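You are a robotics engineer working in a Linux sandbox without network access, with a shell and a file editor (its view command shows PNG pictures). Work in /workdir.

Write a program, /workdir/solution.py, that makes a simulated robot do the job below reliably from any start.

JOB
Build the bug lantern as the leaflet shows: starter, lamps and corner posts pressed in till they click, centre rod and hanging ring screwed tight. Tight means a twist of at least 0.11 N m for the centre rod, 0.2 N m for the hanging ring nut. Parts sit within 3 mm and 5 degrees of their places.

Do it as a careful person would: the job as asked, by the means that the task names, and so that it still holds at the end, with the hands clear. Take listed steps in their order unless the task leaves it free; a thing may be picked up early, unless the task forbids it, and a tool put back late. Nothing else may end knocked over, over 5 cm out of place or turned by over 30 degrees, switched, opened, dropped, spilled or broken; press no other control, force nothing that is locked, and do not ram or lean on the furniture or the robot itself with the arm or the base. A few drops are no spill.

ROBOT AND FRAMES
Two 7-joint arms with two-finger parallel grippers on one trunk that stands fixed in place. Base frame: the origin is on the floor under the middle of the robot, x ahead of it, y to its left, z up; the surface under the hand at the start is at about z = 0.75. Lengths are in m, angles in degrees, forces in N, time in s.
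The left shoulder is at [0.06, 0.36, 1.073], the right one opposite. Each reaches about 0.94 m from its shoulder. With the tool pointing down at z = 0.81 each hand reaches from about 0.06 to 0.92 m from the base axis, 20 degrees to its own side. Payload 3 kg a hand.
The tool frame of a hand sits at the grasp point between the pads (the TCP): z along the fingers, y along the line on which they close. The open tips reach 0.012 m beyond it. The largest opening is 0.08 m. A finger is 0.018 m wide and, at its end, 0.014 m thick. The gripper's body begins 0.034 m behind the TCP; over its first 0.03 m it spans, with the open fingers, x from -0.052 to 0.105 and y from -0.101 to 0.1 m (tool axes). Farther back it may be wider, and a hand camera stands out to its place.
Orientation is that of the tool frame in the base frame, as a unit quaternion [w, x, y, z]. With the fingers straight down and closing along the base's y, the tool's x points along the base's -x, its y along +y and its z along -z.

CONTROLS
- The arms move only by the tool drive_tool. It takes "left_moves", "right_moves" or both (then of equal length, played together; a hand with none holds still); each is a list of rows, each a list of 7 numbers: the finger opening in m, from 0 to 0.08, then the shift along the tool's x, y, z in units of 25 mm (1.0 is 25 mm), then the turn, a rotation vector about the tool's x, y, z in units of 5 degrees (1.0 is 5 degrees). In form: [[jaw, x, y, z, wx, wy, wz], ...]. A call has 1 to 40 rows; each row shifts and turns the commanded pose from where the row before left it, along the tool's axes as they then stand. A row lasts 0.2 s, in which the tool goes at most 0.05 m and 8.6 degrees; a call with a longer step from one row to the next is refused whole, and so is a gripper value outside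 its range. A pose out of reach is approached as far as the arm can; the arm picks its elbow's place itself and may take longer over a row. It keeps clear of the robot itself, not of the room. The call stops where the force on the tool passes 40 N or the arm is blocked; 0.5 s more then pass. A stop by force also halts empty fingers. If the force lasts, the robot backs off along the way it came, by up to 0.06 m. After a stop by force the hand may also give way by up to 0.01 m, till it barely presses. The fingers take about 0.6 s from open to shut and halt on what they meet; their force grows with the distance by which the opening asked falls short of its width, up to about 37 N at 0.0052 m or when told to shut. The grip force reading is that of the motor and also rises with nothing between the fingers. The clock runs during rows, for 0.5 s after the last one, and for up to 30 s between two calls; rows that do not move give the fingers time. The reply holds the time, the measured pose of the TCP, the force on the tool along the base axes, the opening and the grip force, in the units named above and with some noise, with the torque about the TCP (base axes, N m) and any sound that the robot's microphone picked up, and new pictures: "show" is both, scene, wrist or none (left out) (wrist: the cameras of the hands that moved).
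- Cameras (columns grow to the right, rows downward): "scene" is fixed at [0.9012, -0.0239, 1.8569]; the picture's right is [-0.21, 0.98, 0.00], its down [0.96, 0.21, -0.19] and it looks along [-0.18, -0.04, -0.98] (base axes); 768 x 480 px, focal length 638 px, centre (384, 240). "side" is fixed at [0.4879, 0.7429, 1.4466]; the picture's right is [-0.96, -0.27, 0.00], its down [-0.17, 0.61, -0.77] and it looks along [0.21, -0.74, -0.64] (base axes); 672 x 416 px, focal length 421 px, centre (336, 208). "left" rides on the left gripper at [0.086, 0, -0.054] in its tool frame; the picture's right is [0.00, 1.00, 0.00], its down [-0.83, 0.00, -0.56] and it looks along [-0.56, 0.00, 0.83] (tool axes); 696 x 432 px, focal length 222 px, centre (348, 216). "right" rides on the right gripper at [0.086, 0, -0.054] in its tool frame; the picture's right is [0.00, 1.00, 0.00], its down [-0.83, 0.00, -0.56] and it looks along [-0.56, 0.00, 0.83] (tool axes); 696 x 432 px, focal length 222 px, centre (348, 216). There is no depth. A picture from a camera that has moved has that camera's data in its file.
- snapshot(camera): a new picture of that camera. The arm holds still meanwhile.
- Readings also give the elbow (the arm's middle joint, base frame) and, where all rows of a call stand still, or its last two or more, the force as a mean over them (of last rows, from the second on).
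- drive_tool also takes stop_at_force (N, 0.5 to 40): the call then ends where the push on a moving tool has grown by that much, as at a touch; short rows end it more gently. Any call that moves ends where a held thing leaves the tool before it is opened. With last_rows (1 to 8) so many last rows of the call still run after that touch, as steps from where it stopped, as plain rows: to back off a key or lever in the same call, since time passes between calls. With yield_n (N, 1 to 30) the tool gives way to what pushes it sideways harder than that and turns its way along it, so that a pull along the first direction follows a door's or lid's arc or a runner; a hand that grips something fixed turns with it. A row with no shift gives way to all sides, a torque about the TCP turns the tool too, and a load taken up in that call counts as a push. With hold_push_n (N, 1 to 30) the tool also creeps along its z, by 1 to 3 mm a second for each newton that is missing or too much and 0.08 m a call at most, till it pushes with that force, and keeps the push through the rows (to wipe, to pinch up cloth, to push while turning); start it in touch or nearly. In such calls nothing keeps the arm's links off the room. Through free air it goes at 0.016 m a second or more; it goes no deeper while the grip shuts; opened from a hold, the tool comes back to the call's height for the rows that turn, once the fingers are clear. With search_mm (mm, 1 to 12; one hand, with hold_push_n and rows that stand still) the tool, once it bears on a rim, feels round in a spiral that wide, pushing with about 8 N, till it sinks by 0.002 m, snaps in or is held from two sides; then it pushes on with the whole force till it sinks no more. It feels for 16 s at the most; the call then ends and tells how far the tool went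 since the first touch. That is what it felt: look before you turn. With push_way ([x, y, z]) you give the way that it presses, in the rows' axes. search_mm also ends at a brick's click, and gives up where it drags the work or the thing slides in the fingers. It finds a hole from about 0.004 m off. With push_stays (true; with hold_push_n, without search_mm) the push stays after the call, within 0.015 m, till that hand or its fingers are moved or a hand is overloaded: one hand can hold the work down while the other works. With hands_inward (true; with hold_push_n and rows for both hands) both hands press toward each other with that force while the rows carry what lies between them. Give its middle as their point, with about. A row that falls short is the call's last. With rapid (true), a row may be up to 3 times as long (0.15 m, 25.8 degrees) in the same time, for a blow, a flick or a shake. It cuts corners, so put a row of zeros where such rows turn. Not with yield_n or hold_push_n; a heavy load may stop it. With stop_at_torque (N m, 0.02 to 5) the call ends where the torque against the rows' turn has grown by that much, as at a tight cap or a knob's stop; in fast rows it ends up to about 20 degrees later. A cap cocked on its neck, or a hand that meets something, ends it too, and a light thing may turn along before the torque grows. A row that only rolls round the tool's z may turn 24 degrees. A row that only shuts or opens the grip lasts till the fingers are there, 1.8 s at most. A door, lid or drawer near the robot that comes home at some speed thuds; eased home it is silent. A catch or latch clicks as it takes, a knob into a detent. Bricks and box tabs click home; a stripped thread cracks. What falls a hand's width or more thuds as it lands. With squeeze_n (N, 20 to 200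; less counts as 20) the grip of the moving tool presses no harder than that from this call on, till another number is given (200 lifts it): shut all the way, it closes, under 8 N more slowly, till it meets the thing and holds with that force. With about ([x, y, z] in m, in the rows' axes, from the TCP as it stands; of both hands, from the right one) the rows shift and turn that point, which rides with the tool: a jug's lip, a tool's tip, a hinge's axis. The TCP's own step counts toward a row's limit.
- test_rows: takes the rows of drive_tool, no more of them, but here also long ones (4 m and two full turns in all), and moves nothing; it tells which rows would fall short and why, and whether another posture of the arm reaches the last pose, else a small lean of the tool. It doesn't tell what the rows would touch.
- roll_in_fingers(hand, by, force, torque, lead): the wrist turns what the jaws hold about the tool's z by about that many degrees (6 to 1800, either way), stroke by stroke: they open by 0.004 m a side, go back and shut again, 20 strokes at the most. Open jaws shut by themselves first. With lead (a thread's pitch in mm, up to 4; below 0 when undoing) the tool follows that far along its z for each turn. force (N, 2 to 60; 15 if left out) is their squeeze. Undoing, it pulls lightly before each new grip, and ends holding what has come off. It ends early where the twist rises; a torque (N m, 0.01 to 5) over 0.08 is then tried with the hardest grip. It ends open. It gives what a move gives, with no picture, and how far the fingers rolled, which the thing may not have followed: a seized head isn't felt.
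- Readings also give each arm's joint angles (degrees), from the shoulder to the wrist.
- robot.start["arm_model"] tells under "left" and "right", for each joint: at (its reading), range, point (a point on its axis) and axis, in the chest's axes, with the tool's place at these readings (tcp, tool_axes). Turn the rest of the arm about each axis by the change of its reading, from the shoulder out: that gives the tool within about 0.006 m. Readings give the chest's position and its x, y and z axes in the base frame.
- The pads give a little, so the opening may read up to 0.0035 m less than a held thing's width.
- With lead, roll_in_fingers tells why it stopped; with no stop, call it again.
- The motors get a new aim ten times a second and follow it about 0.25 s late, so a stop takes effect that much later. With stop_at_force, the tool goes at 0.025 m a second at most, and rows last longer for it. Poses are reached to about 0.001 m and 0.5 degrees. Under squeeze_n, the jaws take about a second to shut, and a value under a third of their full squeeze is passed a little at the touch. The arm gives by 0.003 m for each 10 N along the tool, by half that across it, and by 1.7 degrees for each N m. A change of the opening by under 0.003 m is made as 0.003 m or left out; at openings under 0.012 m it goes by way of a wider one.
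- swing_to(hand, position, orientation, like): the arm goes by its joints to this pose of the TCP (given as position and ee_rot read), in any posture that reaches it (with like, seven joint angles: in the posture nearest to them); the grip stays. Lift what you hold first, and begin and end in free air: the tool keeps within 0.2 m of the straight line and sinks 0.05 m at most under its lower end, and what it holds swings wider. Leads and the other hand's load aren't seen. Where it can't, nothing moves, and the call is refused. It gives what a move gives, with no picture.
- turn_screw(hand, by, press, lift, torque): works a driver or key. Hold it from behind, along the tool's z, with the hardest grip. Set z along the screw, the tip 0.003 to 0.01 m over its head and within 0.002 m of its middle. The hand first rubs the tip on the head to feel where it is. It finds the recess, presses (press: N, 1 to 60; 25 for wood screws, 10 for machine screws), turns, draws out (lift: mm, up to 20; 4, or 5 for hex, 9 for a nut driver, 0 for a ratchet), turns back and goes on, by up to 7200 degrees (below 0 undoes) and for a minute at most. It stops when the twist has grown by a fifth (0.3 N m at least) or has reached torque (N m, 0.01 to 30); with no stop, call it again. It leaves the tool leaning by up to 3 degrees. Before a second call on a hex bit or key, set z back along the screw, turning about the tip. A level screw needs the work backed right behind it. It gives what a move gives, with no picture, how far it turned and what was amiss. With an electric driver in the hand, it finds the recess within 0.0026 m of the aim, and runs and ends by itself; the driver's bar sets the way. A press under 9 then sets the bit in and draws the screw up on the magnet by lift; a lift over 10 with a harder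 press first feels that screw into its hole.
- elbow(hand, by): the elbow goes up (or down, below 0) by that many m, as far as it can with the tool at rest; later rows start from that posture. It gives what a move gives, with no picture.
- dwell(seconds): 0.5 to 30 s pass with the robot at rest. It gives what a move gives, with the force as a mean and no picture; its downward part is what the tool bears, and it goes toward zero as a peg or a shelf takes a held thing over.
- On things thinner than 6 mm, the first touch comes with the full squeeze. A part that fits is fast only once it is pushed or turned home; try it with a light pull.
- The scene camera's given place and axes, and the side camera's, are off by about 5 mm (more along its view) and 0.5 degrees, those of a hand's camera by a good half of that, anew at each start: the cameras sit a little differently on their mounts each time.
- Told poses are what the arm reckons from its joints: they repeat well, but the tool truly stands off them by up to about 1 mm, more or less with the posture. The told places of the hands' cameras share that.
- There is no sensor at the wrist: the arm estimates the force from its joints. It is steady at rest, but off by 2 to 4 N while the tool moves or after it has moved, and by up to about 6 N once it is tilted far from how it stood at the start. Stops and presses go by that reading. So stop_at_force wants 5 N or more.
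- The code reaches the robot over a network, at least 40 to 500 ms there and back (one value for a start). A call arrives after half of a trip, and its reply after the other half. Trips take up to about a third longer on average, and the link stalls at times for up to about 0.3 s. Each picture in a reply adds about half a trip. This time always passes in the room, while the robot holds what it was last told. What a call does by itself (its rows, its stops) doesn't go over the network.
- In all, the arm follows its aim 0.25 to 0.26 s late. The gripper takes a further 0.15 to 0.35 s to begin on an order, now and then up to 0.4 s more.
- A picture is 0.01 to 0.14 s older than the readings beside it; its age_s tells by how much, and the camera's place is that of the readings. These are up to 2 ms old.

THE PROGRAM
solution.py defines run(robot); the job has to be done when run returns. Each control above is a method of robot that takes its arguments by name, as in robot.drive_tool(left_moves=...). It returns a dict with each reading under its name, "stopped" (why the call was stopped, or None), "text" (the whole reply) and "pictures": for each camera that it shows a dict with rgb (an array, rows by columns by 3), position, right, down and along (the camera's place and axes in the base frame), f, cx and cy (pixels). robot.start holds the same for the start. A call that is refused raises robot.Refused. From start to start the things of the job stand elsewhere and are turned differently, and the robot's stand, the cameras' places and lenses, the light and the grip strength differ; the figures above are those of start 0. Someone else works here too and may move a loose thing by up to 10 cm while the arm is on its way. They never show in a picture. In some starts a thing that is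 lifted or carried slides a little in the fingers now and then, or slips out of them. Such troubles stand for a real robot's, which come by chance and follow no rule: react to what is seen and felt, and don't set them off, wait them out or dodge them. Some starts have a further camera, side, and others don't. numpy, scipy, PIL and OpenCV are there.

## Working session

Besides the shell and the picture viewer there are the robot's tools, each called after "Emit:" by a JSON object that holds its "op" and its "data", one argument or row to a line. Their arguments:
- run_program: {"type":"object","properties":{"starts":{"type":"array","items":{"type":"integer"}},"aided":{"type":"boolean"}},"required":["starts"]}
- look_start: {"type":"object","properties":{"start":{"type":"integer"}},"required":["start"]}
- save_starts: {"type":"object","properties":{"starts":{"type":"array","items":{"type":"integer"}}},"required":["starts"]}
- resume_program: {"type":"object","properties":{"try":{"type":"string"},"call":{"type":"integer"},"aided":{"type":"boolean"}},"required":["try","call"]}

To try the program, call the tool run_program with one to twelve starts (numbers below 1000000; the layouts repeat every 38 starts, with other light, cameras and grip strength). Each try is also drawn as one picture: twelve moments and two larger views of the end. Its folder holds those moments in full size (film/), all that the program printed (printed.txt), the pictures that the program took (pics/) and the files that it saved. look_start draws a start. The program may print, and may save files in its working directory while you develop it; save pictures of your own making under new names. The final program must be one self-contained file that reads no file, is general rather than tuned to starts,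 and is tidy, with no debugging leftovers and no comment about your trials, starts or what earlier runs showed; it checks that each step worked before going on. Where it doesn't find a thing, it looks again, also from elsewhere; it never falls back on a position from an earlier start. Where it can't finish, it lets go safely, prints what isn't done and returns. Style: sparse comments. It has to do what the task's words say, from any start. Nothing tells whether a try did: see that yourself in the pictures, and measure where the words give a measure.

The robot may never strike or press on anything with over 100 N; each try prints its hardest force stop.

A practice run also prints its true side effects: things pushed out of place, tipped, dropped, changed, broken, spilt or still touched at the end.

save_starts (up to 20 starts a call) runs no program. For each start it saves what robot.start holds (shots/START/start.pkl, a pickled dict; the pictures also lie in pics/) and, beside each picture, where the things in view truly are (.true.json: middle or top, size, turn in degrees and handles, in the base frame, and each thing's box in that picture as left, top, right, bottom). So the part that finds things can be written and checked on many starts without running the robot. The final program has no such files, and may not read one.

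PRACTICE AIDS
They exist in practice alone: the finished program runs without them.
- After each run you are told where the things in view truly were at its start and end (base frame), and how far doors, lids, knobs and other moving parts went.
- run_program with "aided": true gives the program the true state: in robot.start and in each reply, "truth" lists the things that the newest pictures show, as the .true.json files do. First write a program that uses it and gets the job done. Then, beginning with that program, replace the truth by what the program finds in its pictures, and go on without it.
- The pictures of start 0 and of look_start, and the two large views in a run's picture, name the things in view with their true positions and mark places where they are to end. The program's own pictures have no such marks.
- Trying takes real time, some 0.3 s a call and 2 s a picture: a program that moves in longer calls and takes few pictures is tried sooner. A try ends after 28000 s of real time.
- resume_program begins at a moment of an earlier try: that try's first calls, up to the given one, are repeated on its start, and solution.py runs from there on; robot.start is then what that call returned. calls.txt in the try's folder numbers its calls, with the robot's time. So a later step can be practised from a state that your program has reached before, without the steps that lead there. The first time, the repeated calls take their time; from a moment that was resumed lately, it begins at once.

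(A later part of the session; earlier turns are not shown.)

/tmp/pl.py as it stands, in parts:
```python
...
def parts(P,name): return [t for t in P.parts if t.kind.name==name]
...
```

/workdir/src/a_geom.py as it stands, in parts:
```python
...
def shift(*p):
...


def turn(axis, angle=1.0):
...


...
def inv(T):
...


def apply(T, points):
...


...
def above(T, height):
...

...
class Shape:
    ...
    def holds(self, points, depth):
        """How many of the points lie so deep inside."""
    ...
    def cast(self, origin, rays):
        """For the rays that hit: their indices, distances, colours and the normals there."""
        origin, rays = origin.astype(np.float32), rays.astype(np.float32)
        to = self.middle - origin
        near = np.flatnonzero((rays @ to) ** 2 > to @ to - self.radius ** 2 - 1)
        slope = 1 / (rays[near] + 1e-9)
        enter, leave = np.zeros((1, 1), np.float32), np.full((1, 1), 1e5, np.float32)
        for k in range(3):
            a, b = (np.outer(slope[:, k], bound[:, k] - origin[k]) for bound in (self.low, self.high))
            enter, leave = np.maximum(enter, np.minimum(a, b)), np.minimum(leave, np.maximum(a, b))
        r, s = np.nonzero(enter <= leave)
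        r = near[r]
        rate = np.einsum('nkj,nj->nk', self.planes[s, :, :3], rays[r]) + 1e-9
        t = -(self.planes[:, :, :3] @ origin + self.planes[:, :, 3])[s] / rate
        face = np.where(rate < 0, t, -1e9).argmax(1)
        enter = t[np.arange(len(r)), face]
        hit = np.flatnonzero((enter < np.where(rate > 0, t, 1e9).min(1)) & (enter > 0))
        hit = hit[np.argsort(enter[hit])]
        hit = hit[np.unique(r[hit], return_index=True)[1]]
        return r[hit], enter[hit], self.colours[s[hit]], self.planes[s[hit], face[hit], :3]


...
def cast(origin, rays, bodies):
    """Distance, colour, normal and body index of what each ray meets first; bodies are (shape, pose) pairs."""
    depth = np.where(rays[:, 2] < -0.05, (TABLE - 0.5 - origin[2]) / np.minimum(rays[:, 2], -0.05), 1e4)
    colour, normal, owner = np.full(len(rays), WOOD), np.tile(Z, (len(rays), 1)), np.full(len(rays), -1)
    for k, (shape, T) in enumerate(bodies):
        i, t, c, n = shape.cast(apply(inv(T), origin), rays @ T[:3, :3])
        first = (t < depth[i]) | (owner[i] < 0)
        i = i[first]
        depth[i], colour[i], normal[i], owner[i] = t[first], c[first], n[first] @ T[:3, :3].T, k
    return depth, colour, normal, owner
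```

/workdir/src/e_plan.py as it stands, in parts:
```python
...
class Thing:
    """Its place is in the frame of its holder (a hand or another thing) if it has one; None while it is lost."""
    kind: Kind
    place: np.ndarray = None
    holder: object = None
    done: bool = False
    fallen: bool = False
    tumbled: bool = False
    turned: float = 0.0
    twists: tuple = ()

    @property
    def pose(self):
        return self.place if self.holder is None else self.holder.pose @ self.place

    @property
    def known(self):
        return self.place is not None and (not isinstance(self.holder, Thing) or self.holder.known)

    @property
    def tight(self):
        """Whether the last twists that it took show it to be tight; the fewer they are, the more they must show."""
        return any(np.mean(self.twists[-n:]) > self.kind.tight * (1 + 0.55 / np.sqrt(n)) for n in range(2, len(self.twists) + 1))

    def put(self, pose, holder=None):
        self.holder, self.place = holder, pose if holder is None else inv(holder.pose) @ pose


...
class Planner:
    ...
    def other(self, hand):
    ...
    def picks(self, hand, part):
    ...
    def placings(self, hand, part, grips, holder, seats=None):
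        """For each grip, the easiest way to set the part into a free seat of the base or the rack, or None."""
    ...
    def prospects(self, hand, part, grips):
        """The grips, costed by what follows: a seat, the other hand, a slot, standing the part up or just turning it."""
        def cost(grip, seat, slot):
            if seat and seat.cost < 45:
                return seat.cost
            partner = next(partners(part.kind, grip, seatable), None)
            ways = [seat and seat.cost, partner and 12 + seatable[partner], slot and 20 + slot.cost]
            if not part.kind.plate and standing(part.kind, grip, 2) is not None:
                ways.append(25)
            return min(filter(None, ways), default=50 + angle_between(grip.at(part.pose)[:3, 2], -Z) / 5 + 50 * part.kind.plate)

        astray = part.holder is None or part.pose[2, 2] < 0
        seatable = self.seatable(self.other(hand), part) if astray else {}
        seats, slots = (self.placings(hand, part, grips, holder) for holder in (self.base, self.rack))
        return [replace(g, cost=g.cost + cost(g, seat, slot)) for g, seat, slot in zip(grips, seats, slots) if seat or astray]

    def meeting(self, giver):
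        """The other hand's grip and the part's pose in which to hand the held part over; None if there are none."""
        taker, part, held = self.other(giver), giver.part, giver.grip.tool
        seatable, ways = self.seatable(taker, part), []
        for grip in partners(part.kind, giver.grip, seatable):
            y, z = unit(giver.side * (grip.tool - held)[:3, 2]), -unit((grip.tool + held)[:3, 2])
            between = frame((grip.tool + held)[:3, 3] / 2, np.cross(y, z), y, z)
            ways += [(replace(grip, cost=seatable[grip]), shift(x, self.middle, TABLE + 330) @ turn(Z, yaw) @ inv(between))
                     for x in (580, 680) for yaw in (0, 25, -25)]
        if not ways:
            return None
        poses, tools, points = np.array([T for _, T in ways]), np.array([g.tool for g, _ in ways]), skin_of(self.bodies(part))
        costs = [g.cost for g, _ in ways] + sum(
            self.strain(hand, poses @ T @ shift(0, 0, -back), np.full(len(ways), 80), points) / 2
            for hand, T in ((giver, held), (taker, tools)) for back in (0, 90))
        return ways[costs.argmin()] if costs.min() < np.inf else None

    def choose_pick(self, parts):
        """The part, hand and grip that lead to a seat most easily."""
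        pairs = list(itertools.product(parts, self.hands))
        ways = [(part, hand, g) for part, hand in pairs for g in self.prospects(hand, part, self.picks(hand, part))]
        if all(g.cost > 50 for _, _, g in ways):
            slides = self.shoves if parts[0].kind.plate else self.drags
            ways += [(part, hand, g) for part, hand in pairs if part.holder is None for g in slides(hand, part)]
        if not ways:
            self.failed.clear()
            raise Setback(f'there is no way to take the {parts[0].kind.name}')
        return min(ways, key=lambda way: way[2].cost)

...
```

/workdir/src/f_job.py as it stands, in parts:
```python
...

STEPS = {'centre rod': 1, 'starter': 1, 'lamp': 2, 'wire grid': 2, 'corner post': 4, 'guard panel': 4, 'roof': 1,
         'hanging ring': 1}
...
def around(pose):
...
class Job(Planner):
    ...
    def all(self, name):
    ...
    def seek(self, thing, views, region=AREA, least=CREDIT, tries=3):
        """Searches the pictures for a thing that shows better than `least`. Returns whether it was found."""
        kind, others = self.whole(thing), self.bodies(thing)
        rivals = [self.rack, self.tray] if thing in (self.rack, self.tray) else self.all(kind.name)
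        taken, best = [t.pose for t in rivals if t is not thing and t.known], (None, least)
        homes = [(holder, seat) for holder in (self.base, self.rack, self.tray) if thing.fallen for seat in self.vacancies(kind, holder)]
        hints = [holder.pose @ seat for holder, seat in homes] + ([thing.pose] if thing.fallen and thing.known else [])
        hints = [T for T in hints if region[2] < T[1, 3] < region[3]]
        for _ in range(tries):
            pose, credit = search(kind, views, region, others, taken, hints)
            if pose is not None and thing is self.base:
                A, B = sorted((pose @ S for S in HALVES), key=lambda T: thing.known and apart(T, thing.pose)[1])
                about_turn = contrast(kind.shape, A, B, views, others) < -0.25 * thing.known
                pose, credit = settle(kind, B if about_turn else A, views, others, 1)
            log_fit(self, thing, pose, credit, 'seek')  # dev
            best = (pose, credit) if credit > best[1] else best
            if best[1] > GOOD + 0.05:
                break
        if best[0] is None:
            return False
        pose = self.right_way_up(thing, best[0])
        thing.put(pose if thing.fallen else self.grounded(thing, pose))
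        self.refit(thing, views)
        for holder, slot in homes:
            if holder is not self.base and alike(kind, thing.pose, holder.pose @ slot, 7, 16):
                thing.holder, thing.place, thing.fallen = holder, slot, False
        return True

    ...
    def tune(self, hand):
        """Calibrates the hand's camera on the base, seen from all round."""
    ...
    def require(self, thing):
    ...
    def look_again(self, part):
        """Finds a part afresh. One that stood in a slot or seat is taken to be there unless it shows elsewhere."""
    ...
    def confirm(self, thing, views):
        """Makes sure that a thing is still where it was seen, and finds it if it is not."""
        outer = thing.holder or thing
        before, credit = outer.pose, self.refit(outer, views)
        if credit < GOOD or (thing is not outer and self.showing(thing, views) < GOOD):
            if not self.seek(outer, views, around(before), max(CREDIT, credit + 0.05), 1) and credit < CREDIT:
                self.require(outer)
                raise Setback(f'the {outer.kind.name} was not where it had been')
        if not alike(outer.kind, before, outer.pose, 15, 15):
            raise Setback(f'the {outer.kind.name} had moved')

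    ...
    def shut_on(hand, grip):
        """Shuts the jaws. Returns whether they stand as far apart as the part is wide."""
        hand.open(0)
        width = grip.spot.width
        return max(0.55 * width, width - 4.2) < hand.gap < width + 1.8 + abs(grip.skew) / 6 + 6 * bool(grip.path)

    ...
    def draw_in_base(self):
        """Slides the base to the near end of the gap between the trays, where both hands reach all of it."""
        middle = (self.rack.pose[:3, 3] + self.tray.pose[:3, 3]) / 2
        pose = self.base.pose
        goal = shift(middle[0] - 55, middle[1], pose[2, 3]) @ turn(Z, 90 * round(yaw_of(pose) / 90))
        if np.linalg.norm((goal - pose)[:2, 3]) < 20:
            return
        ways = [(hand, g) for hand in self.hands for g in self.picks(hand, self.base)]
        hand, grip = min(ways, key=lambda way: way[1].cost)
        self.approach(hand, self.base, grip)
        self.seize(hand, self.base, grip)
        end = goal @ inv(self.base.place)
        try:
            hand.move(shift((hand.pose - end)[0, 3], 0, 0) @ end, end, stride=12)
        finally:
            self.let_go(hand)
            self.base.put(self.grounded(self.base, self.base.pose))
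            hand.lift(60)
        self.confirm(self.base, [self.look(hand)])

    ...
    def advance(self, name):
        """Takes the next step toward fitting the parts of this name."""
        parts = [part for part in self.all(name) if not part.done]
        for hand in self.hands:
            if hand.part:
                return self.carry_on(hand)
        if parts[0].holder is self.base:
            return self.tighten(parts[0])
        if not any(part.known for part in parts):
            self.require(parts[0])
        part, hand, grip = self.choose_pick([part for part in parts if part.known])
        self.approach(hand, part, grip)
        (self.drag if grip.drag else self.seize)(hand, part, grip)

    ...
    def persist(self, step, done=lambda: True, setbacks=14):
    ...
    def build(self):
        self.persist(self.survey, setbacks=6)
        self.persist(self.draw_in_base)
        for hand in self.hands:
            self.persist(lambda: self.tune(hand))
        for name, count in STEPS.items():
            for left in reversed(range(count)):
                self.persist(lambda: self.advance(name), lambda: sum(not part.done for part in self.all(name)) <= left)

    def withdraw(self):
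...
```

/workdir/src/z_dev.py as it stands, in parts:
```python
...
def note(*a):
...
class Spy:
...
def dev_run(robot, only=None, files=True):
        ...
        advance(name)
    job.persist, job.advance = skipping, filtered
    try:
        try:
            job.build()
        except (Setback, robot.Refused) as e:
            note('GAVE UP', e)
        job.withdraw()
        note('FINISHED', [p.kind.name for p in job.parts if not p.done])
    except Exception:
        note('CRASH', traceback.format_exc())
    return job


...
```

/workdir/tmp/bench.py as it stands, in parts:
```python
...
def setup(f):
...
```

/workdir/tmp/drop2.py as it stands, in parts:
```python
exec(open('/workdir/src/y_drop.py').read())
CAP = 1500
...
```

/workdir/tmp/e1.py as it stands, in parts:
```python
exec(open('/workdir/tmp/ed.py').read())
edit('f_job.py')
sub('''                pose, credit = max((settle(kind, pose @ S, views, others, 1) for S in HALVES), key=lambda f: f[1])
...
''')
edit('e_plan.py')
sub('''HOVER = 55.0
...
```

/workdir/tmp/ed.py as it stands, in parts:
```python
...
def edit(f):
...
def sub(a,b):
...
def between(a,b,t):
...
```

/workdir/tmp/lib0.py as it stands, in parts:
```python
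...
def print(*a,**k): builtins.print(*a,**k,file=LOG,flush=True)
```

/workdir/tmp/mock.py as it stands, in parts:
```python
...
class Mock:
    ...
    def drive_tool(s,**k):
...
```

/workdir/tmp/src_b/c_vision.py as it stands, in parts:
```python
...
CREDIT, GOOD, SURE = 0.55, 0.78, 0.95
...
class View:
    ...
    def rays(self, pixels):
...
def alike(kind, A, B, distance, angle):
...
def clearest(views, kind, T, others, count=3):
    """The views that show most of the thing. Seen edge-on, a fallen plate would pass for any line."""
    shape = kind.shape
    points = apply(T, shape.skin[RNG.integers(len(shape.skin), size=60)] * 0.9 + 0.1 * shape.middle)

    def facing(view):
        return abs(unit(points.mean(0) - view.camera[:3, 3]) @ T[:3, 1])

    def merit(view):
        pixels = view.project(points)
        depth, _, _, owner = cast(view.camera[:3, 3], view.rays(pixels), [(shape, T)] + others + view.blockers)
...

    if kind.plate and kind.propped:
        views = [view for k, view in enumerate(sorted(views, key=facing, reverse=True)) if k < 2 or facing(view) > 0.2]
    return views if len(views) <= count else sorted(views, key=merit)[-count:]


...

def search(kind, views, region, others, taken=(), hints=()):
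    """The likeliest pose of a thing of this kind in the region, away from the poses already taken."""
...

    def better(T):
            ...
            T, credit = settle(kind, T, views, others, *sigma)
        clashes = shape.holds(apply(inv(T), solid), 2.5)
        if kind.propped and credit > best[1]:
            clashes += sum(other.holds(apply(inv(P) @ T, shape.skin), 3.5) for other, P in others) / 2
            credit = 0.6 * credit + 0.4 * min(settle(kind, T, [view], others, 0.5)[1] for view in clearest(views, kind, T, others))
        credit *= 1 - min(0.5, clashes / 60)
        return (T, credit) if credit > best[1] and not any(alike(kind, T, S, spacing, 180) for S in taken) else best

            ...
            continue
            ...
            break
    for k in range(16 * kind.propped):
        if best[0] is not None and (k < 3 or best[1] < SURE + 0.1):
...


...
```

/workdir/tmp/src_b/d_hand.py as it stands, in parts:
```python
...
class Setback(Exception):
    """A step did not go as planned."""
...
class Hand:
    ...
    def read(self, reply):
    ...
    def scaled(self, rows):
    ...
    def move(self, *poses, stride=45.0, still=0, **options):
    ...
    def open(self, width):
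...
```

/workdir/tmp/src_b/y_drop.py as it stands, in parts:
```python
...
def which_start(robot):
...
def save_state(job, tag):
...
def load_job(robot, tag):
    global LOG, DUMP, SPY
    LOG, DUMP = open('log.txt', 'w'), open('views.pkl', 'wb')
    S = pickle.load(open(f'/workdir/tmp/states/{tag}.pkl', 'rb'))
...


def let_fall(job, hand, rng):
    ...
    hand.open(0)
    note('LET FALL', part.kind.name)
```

```bash
cd /workdir/src; python3 - <<'E'
exec(open('/workdir/tmp/ed.py').read())
edit('c_vision.py')
sub("facing(view) > 0.2]","facing(view) > 0.3]")
sub('''        clashes = shape.holds(apply(inv(T), solid), 2.5)
        if kind.propped and credit > best[1]:
            clashes += sum(other.holds(apply(inv(P) @ T, shape.skin), 3.5) for other, P in others) / 2
            credit''','''        local = apply(inv(T), solid)
        clashes = shape.holds(local, 2.5)
        if kind.plate:  # nothing stands through a plate or lies on it
            over = abs(local - shape.middle - 8 * np.sign(T[2, 1]) * Y)
            clashes = (over < shape.high.max(0) - shape.middle - [6, -4, 18]).all(1).sum()
        if kind.propped and credit > best[1]:
            credit''')
edit('e_plan.py')
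sub('''        seats, slots = (self.placings(hand, part, grips, holder) for holder in (self.base, self.rack))
''','''        seats = self.placings(hand, part, grips, self.base)
        slots = self.placings(hand, part, grips, self.rack) if astray else [None] * len(grips)
''')
sub('''        if not ways:
            self.failed.clear()
            raise Setback(f'there is no way to take the {parts[0].kind.name}')
        return min(ways, key=lambda way: way[2].cost)''','''        return min(ways, key=lambda way: way[2].cost - 25 * (way[0].fallen and not way[2].drag), default=None)''')
sub('''"""The part, hand and grip that lead to a seat most easily."""''','''"""The part, hand and grip that lead to a seat most easily, fallen parts first; None if there are none."""''')
sub("    turned: float = 0.0\n","    turned: float = 0.0\n    least: float = CREDIT\n")
sub('''None while it is lost."""''','''None while it is lost.
    least is the credit below which it is taken to be gone from there."""''')
edit('f_job.py')
sub("            if best[1] > GOOD + 0.05:\n","            if best[1] > (SURE if thing.fallen else GOOD + 0.05):\n")
sub('''        part, hand, grip = self.choose_pick([part for part in parts if part.known])
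''','''        way = self.choose_pick([part for part in parts if part.known])
        if way is None:
            self.failed.clear()
            for part in parts:
                self.look_again(part)
            raise Setback(f'there is no way to take the {name}')
        part, hand, grip = way
''')
sub('''max(CREDIT, credit + 0.05), 1) and credit < CREDIT:
                self.require(outer)
''','''max(CREDIT, credit + 0.05), 1) and credit < outer.least:
                self.require(outer)
                outer.least *= 0.85 if alike(outer.kind, before, outer.pose, 3, 3) else 1
''')
sub('''        hand.open(0)
        width = grip.spot.width''','''        with contextlib.suppress(Setback):
            hand.open(0)
        width = grip.spot.width''')
edit(None)
E
grep -n "40" /workdir/runs/015_start1004/log.txt | grep -i "stop\|passed\|force" | cut -c1-330 | grep -v "stop_at_force': 40" | head; grep -n -B6 -A12 "SETBACK: the .* hand" /workdir/runs/015_start1004/log.txt | cut -c1-260 | tail -24
```

```text
54:  410    84   60     #26 l drive 20  [657.   99.2 940.1] q [ 24  26   0 103   0  52  23] F [-1.5, -0.5, -1.5] T [0.12, -0.24, -0.05] gap 79.9/0  {'left_mean force': [-1.53, -0.53, -1.39]}
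58:  432    94   60     #30 l drive 20  [656.4  99.7 940. ] q [  -1   28   28  103  -16   53 -146] F [-1.5, 1.6, 0.1] T [-0.2, -0.15, 0.0] gap 79.9/0  {'left_mean force': [-1.65, 1.56, 0.11]}
67:  482   120   62     #36 r drive 23  [633.1  82.3 940.8] q [33 39  6 81 -4 60 40] F [-0.2, 1.2, 0.1] T [-0.09, -0.03, 0.05] gap 79.9/0  {'right_mean force': [-0.02, 1.16, -0.16]}
72:  519   139   62     #41 r drive 24  [635.4  82.9 940.7] q [  19   42   25   80  -19   62 -133] F [0.7, -0.2, -0.3] T [0.01, 0.15, 0.01] gap 79.9/0  {'right_mean force': [0.55, 0.02, -0.28]}
195:  935   318   67     #140 r drive 1  [656.1  98.5 880.9] q [ 39  41  -6  95 -83  10 -81] F [1.4, 2.4, 1.5] T [-0.23, 0.1, -0.13] gap 17.6/38  {'right_mean force': [1.42, 2.45, 1.44]}
205:  964   329   67     #148 r drive 3  [656.7  98.1 926. ] q [ 45  40  -2  88 -58  48 -74] F [0.8, 2.5, 1.0] T [-0.13, 0.14, -0.02] gap 24.1/0  {'right_mean force': [1.23, 1.79, 1.4]}
251: 1093   376   71     #176 r drive 21  [ 740.3 -290.8  899.8] q [  -5   35   12   95   -9   51 -172] F [-0.8, 2.1, 0.7] T [-0.12, 0.0, 0.03] gap 79.9/0  {'right_mean force': [-0.27, 1.65, 0.26]}
255: 1100   379   71     #179 r drive 1  [ 740.3 -290.7  900.1] q [  -5   35   12   95   -9   51 -172] F [-0.8, 2.1, 0.7] T [-0.12, -0.01, 0.03] gap 38.5/0  {'right_mean force': [-0.82, 2.09, 0.73]}
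257: 1106   383   71     #181 r drive 1 {'stop_at_force': 8} [ 738.2 -290.8  845.4] q [  -4   40   11   95  -10   46 -169] F [1.2, -0.4, 0.7] T [0.05, 0.07, 0.13] gap 38.5/0  
258: 1109   384   71     #182 r drive 1  [ 738.1 -291.1  845.3] q [  -4   40   12   96  -10   46 -170] F [1.0, 0.4, 1.1] T [0.01, 0.19, 0.13] gap 25.9/38  {'right_mean force': [0.97, 0.24, 1.01]}
270- 1156   406   72   view 34 right
271- 1169   414   72     #193 r drive 36  [ 718.5 -309.2  990.5] q [ 20  25 -18  98   9  59  89] F [0.3, -0.4, 1.0] T [0.11, 0.03, 0.12] gap 79.9/0  {'right_mean force': [0.73, 0.06, 0.66]}
272- 1171   414   72   view 35 right
273- 1185   414   84   seek lamp 0.66 [ 744.5 -290.2  785.8] z[82 57 -6] yaw 166.7 
--
824- 3632  1188  312   refit hanging ring 1.15 [ 754.1 -257.6  765.3] z[-86  51  -1] yaw -118.3 
825- 3633  1188  312     #542 test every row is in reach
826- 3635  1190  312     #543 r drive 1  [ 734.4 -247.3  824. ] q [ 40  49 -36  94  35  48 -70] F [-1.3, 0.6, 0.3] T [-0.1, 0.01, 0.01] gap 58.7/0  {'right_mean force': [-1.32, 0.62, 0.29]}
827- 3638  1192  312     #544 r drive 2  [ 734.1 -245.7  812.2] q [ 42  55 -39  86  28  57 -63] F [2.2, 0.9, 0.3] T [-0.09, 0.41, 0.18] gap 58.7/0  
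828- 3642  1194  312     #545 r drive 2 {'stop_at_force': 8} [ 734.1 -245.3  767.4] q [ 40  59 -36  85  29  54 -62] F [-0.1, 1.9, 4.8] T [0.04, 0.25, 0.19] gap 58.7/0  
829- 3648  1196  312     #546 r drive 1  [ 734.4 -245.   767.4] q [ 39  59 -36  84  29  54 -62] F [2.1, 0.4, 2.8] T [-0.1, 0.32, 0.06] gap 46.8/38 stopped in row 1 (right hand): the force on the tool passed its limit at 40 N (the readings are from after the st
830: 3648  1196  312 SETBACK: the right hand stopped in row 1 (right hand): the force on the tool passed its limit at 40 N (the readings are from after the stop); the commanded pose is now the measured one
831- 3651  1197  312     #547 l drive 2  [639.2 330.4 948.8] q [  22   17  -28  118   47   57 -120] F [-1.1, -0.3, 0.1] T [-0.08, -0.24, 0.1] gap 79.9/0  {'left_mean force': [-1.07, -0.25, 0.03], 'stops so far': '1, the hardest at 40 N'}
832- 3655  1198  312     #548 r drive 2  [ 734.5 -245.   767.4] q [ 39  59 -36  84  29  54 -62] F [1.8, 0.6, 1.3] T [-0.06, 0.39, 0.06] gap 46.8/38  {'right_mean force': [1.76, 0.53, 1.33], 'stops so far': '1, the hardest at 40 N'}
833- 3662  1198  319 PICK hanging ring right spot(0,23.4,w46.8) at [-2.3  0.4 23.4] along [ 97. -26.   0.] x [26. 97.  0.] skew 0 drag None cost 56.8 lean 5 [  7.  47.   2.  96.   3.  34. -54.]
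834- 3689  1208  319     #549 r drive 8  [ 733.9 -246.3  823. ] q [ 37  47 -32  96  38  45 -73] F [0.0, 1.5, 1.0] T [-0.18, 0.2, 0.0] gap 79.9/0  {'right_mean force': [0.3, 1.44, 0.64], 'stops so far': '1, the hardest at 40 N'}
835- 3690  1208  319   view 129 right
836- 3690  1208  319   refit hanging ring 1.17 [ 754.9 -257.3  765.8] z[-86  51  -1] yaw -117.1 
837- 3691  1208  319     #551 test every row is in reach
838- 3694  1210  319     #552 r drive 1  [ 733.8 -246.3  823. ] q [ 37  47 -32  96  38  45 -73] F [0.0, 1.5, 1.1] T [-0.18, 0.2, 0.0] gap 58.7/0  {'right_mean force': [0.01, 1.53, 1.09], 'stops so far': '1, the hardest at 40 N'}
839- 3695  1211  319     #553 r drive 1  [ 734.4 -245.4  811.8] q [ 36  48 -31  96  38  44 -73] F [1.4, 1.3, 0.8] T [-0.18, 0.29, 0.03] gap 58.7/0  {'stops so far': '1, the hardest at 40 N'}
840- 3700  1213  319     #554 r drive 1 {'stop_at_force': 8} [ 734.5 -245.8  768.8] q [ 35  53 -30  94  41  41 -75] F [0.2, 1.6, -0.1] T [-0.17, 0.12, -0.04] gap 58.7/0  {'stops so far': '1, the hardest at 40 N'}
841- 3704  1215  319     #555 r drive 1  [ 734.5 -245.5  768.7] q [ 35  53 -30  93  40  42 -74] F [0.4, 0.8, 0.1] T [-0.13, 0.18, 0.1] gap 46.8/38  {'right_mean force': [0.33, 0.91, 0.08], 'stops so far': '1, the hardest at 40 N'}
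842- 3708  1216  319     #556 r drive 3  [ 734.4 -245.3  798.3] q [ 36  50 -31  95  39  44 -73] F [0.1, 0.9, 0.0] T [-0.01, 0.16, 0.03] gap 46.8/38  {'right_mean force': [-0.07, 0.81, 0.06], 'stops so far': '1, the hardest at 40 N'}
```

```bash
cd /workdir/src; python3 - <<'E'
exec(open('/workdir/tmp/ed.py').read())
edit('f_job.py')
sub('''            for part in parts:
                self.look_again(part)
''','''            for part in [part for part in parts if part.holder is None] or parts[:1]:
                self.look_again(part)
''')
sub('''            if not self.seek(outer, views, around(before), max(CREDIT, credit + 0.05), 1) and credit < outer.least:''',
'''            least = max(credit + 0.05, GOOD - 0.1 if outer in self.parts else CREDIT)
            if not self.seek(outer, views, around(before), least, 1) and credit < outer.least:''')
sub('''        if np.linalg.norm((goal - pose)[:2, 3]) < 20:
            return
        ways = [(hand, g) for hand in self.hands for g in self.picks(hand, self.base)]
''','''        ways = [(hand, g) for hand in self.hands if np.linalg.norm((goal - pose)[:2, 3]) > 20 for g in self.picks(hand, self.base)]
        if not ways:
            return
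''')
sub('''        for name, count in STEPS.items():
            for left''','''        for name, count in STEPS.items():
            self.persist(self.draw_in_base)
            for left''')
edit(None)
E
cat > ../tmp/drop3.py <<'E'
exec(open('/workdir/src/y_drop.py').read())
CAP = 2600


def let_fall(job, hand, rng):
    part = hand.part
    side = [rng.uniform(-8, 8), rng.choice([-1, 1]) * rng.uniform(1.5, 9)]
    hand.move(above(hand.pose, 22))
    hand.move(shift(side, rng.uniform(0, 14)) @ hand.pose @ turn(rng.normal(size=3) * [2, 2, 1]))
    rows = hand.scaled(hand.rows([above(hand.pose, 8), above(hand.pose, 50), above(hand.pose, 90)], 49))
    for row in list(rows.values())[0]:
        row[0] = 0.03
    hand.read(job.robot.drive_tool(**rows))
    hand.open(0)
    note('LET FALL', part.kind.name)


def run(robot):
    global LOG, DUMP, SPY
    LOG, DUMP = open('log.txt', 'w'), open('views.pkl', 'wb')
    n = which_start(robot)
    SPY = Spy(robot)
    job = Job(SPY)
    rng = np.random.default_rng(n + 2000)

    def fall(name, k):
        job.persist(lambda: job.advance(name), lambda: any(h.part for h in job.hands), 4)
        hand, = [h for h in job.hands if h.part]
        part = hand.part
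        if abs(hand.source[2, 2]) < 0.999:
            return
        let_fall(job, hand, rng)
        part.put(part.pose)
        hand.part, part.fallen = None, True
        hand.open(30)
        save_state(job, f'16_{n}_{name.split()[-1]}{k}')
        job.require(part)
        note('TRUTH', [(t['centre'], t['tilt']) for t in SPY.truth if t['name'] == name and t['centre'][1] > job.middle / 1000 + 0.06], part.holder and 'in slot')
    try:
        job.persist(job.survey, setbacks=6)
        job.persist(job.draw_in_base)
        for hand in job.hands:
            job.persist(lambda: job.tune(hand))
        for name in ('centre rod', 'lamp', 'wire grid', 'corner post', 'guard panel'):
            for k in range(STEPS[name]):
                todo = [p for p in job.all(name) if not p.done]
                try:
                    if KINDS[name].plate and todo and all(p.holder for p in todo):
                        fall(name, k)
                    if todo:
                        job.persist(lambda: job.advance(name), lambda: any(p.holder is job.base for p in todo), 7)
                except (Setback, robot.Refused) as e:
                    note('GAVE UP', name, e)
                    job.withdraw()
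                    for p in job.all(name):
                        p.done = p.done or p.holder is None
                    job.shaken = False
        job.withdraw()
        note('FINISHED')
    except Exception:
        note('CRASH', traceback.format_exc())
E
cd ../tmp; cat b1.txt | tail -n +18; pkill -f bench.py; ONLY='rod starter lamp grid' OMP_NUM_THREADS=1 timeout 550 python3 mock.py 7 2>&1 | tail -5 | cut -c1-200
```

```text
014_start15_017 rod 88 1/0.98 1/0.94 27s
014_start18_017 rod 44 2/1.05 2/1.09 31s
014_start18_074 post 90 1/1.18 1/1.19 13s
014_start18_095 post 98 1/1.22 1/1.23 10s
014_start18_115 panel 3 2/0.70 2/0.69 16s
014_start21_017 rod 88 2/1.01 2/0.97 12s
014_start21_022 rod 89 1/0.87 1/0.90 18s
014_start2_035 lamp 92 2/1.21 !11/0.25 8s
014_start3_017 rod 90 !6/0.92 !6/0.95 19s
014_start3_067 grid 20 1/0.74 1/0.76 23s
7 lays 2 skews ['18', '18'] drags 1   105   552  106 FINISHED ['corner post', 'corner post', 'corner post', 'corner post', 'guard panel', 'guard panel', 'guard panel', 'guard panel', 'ro
```

```bash
cd /workdir/tmp; OMP_NUM_THREADS=1 python3 t104.py 014_start2_035 8 > c1.txt & OMP_NUM_THREADS=1 timeout 400 python3 bench.py 3 1004 1007 1010 1011_034 3_072 3_165 9_0; wait; cat c1.txt
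```

```text
013_start9_017 rod 88 3/0.79 3/0.85 3/0.81 30s
3 1.25 [2, 1, 3] [1.4 1.4 1.2 1.3] [ 865.6 -438.7  756.6] z[67 74 -1] yaw -108.1
3 1.29 [1, 3, 2] [1.4 1.4 1.2 1.3] [ 865.6 -438.8  756.4] z[67 74 -1] yaw -121.2
3 1.25 [1, 3, 2] [1.4 1.4 1.2 1.3] [ 865.6 -438.7  756.5] z[67 74 -1] yaw -140.5
3 1.26 [1, 2, 3] [1.4 1.4 1.2 1.3] [ 865.7 -438.7  756.3] z[67 74  0] yaw 115.3
12 1.25 [1, 2, 3] [1.2 1.2 1.3 1.3] [ 870.8 -443.4  749.1] z[67 74  0] yaw 138.0
3 1.25 [1, 2, 3] [1.4 1.4 1.2 1.3] [ 865.6 -438.7  756.6] z[67 74 -1] yaw -152.8
2 1.25 [1, 2, 3] [1.4 1.4 1.2 1.3] [ 865.6 -438.8  756.6] z[67 74 -1] yaw -95.1
2 1.24 [1, 2, 3] [1.4 1.4 1.2 1.3] [ 865.6 -438.8  756.5] z[67 74 -1] yaw -128.7
```

```bash
cd /workdir/src; python3 - <<'E'
exec(open('/workdir/tmp/ed.py').read())
edit('c_vision.py')
sub('''        credit *= 1 - min(0.5, clashes / 60)
''','''        sunk = TABLE - 3 - apply(T, shape.skin)[:, 2].min()
        credit *= 1 - min(0.5, clashes / 60 + max(0, sunk / 20) * kind.propped)
''')
edit(None)
E
cd ../tmp; cat > t105.py <<'E'
exec(open('/workdir/tmp/bench.py').read().split("if __name__")[0])
import cProfile,pstats
c,J,p,V=setup(f'/workdir/tmp/cases/{sys.argv[1]}.pkl');LOG=sys.stdout;print(c['kind'],c['tilt'],c['centre'])
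pr=cProfile.Profile();pr.enable();J.seek(p,V,around(p.pose),GOOD-.1);pr.disable()
pstats.Stats(pr).sort_stats('cumtime').print_stats(14)
E
OMP_NUM_THREADS=1 timeout 400 python3 bench.py 2 1004 1007 1010 1011_034 > c1.txt & OMP_NUM_THREADS=1 python3 t105.py 014_start3_072 | cut -c1-150 | grep -v '^$'; wait; cat c1.txt
```

```text
corner post 90 [903. 488. 760.]
   48     0   48   seek corner post 0.83 [939.1 536.9 760.4] z[-60 -80   0] yaw -36.9 
   88     0   87   seek corner post 0.92 [867.  441.  760.2] z[60 80  0] yaw 140.6 
  127     0  125   seek corner post 0.82 [866.9 440.9 760.7] z[60 80 -1] yaw -47.4 
  128     0  126   refit corner post 0.90 [867.1 441.2 760.8] z[60 80 -1] yaw 129.6 
         30698113 function calls (30693205 primitive calls) in 127.591 seconds
   Ordered by: cumulative time
   List reduced from 375 to 14 due to restriction <14>
   ncalls  tottime  percall  cumtime  percall filename:lineno(function)
        1    0.000    0.000  127.591  127.591 /workdir/src/f_job.py:69(seek)
        3    0.011    0.004  126.683   42.228 /workdir/src/c_vision.py:378(search)
      144    0.008    0.000  119.409    0.829 /workdir/src/c_vision.py:384(better)
      575    0.032    0.000  118.023    0.205 /workdir/src/c_vision.py:357(settle)
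      575    8.546    0.015   82.448    0.143 /workdir/src/c_vision.py:157(fit)
     6321    7.522    0.001   81.792    0.013 /workdir/src/a_geom.py:206(cast)
   163584   29.015    0.000   62.519    0.000 /workdir/src/a_geom.py:176(cast)
     2898    1.897    0.001   51.273    0.018 /workdir/src/c_vision.py:101(outline)
72935/71003    0.127    0.000   20.022    0.000 {built-in method builtins.sorted}
      621    0.042    0.000   19.989    0.032 /workdir/src/c_vision.py:339(clearest)
     1932    0.053    0.000   19.901    0.010 /workdir/src/c_vision.py:347(merit)
      575    0.299    0.001   17.412    0.030 /workdir/src/c_vision.py:208(colour_match)
  1472256    4.614    0.000   13.164    0.000 /workdir/src/a_geom.py:184(<genexpr>)
   189713    3.242    0.000   11.567    0.000 /workdir/src/a_geom.py:42(inv)
015_start1004_032 lamp -1 !17/1.27 !17/1.28 30s
015_start1007_030 lamp -1 1/1.04 1/1.02 18s
015_start1007_101 panel -1 1/1.05 1/1.03 14s
015_start1010_105 post -1 1/1.37 1/1.38 8s
015_start1011_034 lamp -1 1/1.32 1/1.24 6s
bad 2 of 10
```

```bash
cd /workdir/src; grep -n "\.cast(" *.py ../tmp/mock.py; python3 - <<'E'
exec(open('/workdir/tmp/ed.py').read())
edit('a_geom.py')
sub('''        to = self.middle - origin
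        near = np.flatnonzero((rays @ to) ** 2 > to @ to - self.radius ** 2 - 1)
        slope = 1 / (rays[near] + 1e-9)
''','''        slope = 1 / (rays + 1e-9)
''')
sub("        r = near[r]\n","")
sub('''        i, t, c, n = shape.cast(apply(inv(T), origin), rays @ T[:3, :3])
        first = (t < depth[i]) | (owner[i] < 0)
        i = i[first]
''','''        to = apply(T, shape.middle) - origin
        near = np.flatnonzero((rays @ to) ** 2 > to @ to - shape.radius ** 2 - 1)
        if not len(near):
            continue
        i, t, c, n = shape.cast((origin - T[:3, 3]) @ T[:3, :3], rays[near] @ T[:3, :3])
        first = (t < depth[near[i]]) | (owner[near[i]] < 0)
        i = near[i[first]]
''')
edit('c_vision.py')
sub("range(16 * kind.propped)","range(12 * kind.propped)")
edit('f_job.py')
sub("(SURE if thing.fallen else GOOD + 0.05)","(SURE if kind.plate else GOOD + 0.05)")
edit(None)
E
cd ../tmp; OMP_NUM_THREADS=1 timeout 400 python3 bench.py 2 grid > c1.txt & OMP_NUM_THREADS=1 timeout 400 python3 bench.py 1 3_072 3_165 14_start9 2_035 panel; wait; cat c1.txt; ./build.sh /workdir/tmp/drop3.py
```

```text
a_geom.py:211:        i, t, c, n = shape.cast(apply(inv(T), origin), rays @ T[:3, :3])
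013_start10_078 panel 19 1/0.91 17s
013_start6_055 panel 0 2/0.90 11s
014_start13_114 panel 27 1/1.01 12s
014_start18_115 panel 3 2/0.44 13s
014_start2_035 lamp 92 2/1.21 4s
014_start3_072 post 90 1/0.89 20s
014_start3_165 panel 14 1/0.88 16s
014_start9_017 rod 89 1/1.16 7s
014_start9_041 lamp 92 1/1.30 6s
015_start1007_101 panel -1 1/1.07 13s
bad 0 of 10
013_start0_023 grid 4 2/0.67 2/0.66 12s
013_start2_028 grid 0 0/1.19 0/1.27 11s
014_start13_056 grid 4 3/0.63 3/0.64 51s
014_start13_061 grid 12 0/0.95 !105/0.53 62s
014_start3_067 grid 20 1/0.74 1/0.78 16s
015_start1011_072 grid -1 0/1.29 0/1.27 26s
bad 1 of 12
2424 solution.py
```

```bash
cd /workdir/src; python3 - <<'E'
exec(open('/workdir/tmp/ed.py').read())
edit('c_vision.py')
between("        local = apply(inv(T), solid)\n        clashes","        if kind.propped and credit > best[1]:","")
between("        sunk = TABLE - 3","        return (T, credit) if credit","        credit *= 1 - min(0.5, oddness(kind, T, solid))\n")
sub("def search(kind,",'''def oddness(kind, T, solid):
    """How much speaks against a pose: sinking into the table or other things, or a steep plate that nothing props up."""
    shape, local = kind.shape, apply(inv(T), solid)
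    lowest = apply(T, shape.skin)[:, 2].min()
    sunk = max(0, TABLE - 3 - lowest) / 20 * kind.propped
    if not kind.plate:
        return sunk + shape.holds(local, 2.5) / 60
    local, half = local - shape.middle, shape.high.max(0) - shape.middle
    over = (abs(local - 8 * np.sign(T[2, 1]) * Y) < half - [6, -4, 18]).all(1)
    props = (abs(local) < half + 4).all(1) & (solid[:, 2] > lowest + 13)
    return sunk + over.sum() / 60 + 0.25 * (abs(T[2, 1]) < 0.85 and not props.any())


def search(kind,''')
edit(None)
E
cd ../tmp; OMP_NUM_THREADS=1 timeout 500 python3 bench.py 5 13_061 3_067 1011_072 > c1.txt & OMP_NUM_THREADS=1 timeout 500 python3 bench.py 2 panel 0_023 2_028; wait; cat c1.txt; ./build.sh /workdir/tmp/drop3.py
```

```text
013_start0_023 grid 4 2/0.67 2/0.66 17s
013_start10_078 panel 19 1/0.90 1/0.90 21s
013_start2_028 grid 0 0/1.18 0/1.19 12s
013_start6_055 panel 0 2/0.91 2/0.89 13s
014_start13_114 panel 27 1/0.99 1/0.98 12s
014_start18_115 panel 3 2/0.63 2/0.67 12s
014_start3_165 panel 14 1/0.88 1/0.86 85s
015_start1007_101 panel -1 1/1.04 1/1.02 12s
bad 0 of 16
014_start13_061 grid 12 0/0.80 0/0.82 0/0.94 0/0.82 0/0.94 73s
014_start3_067 grid 20 1/0.76 1/0.75 1/0.73 1/0.79 1/0.76 13s
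2431 solution.py
```

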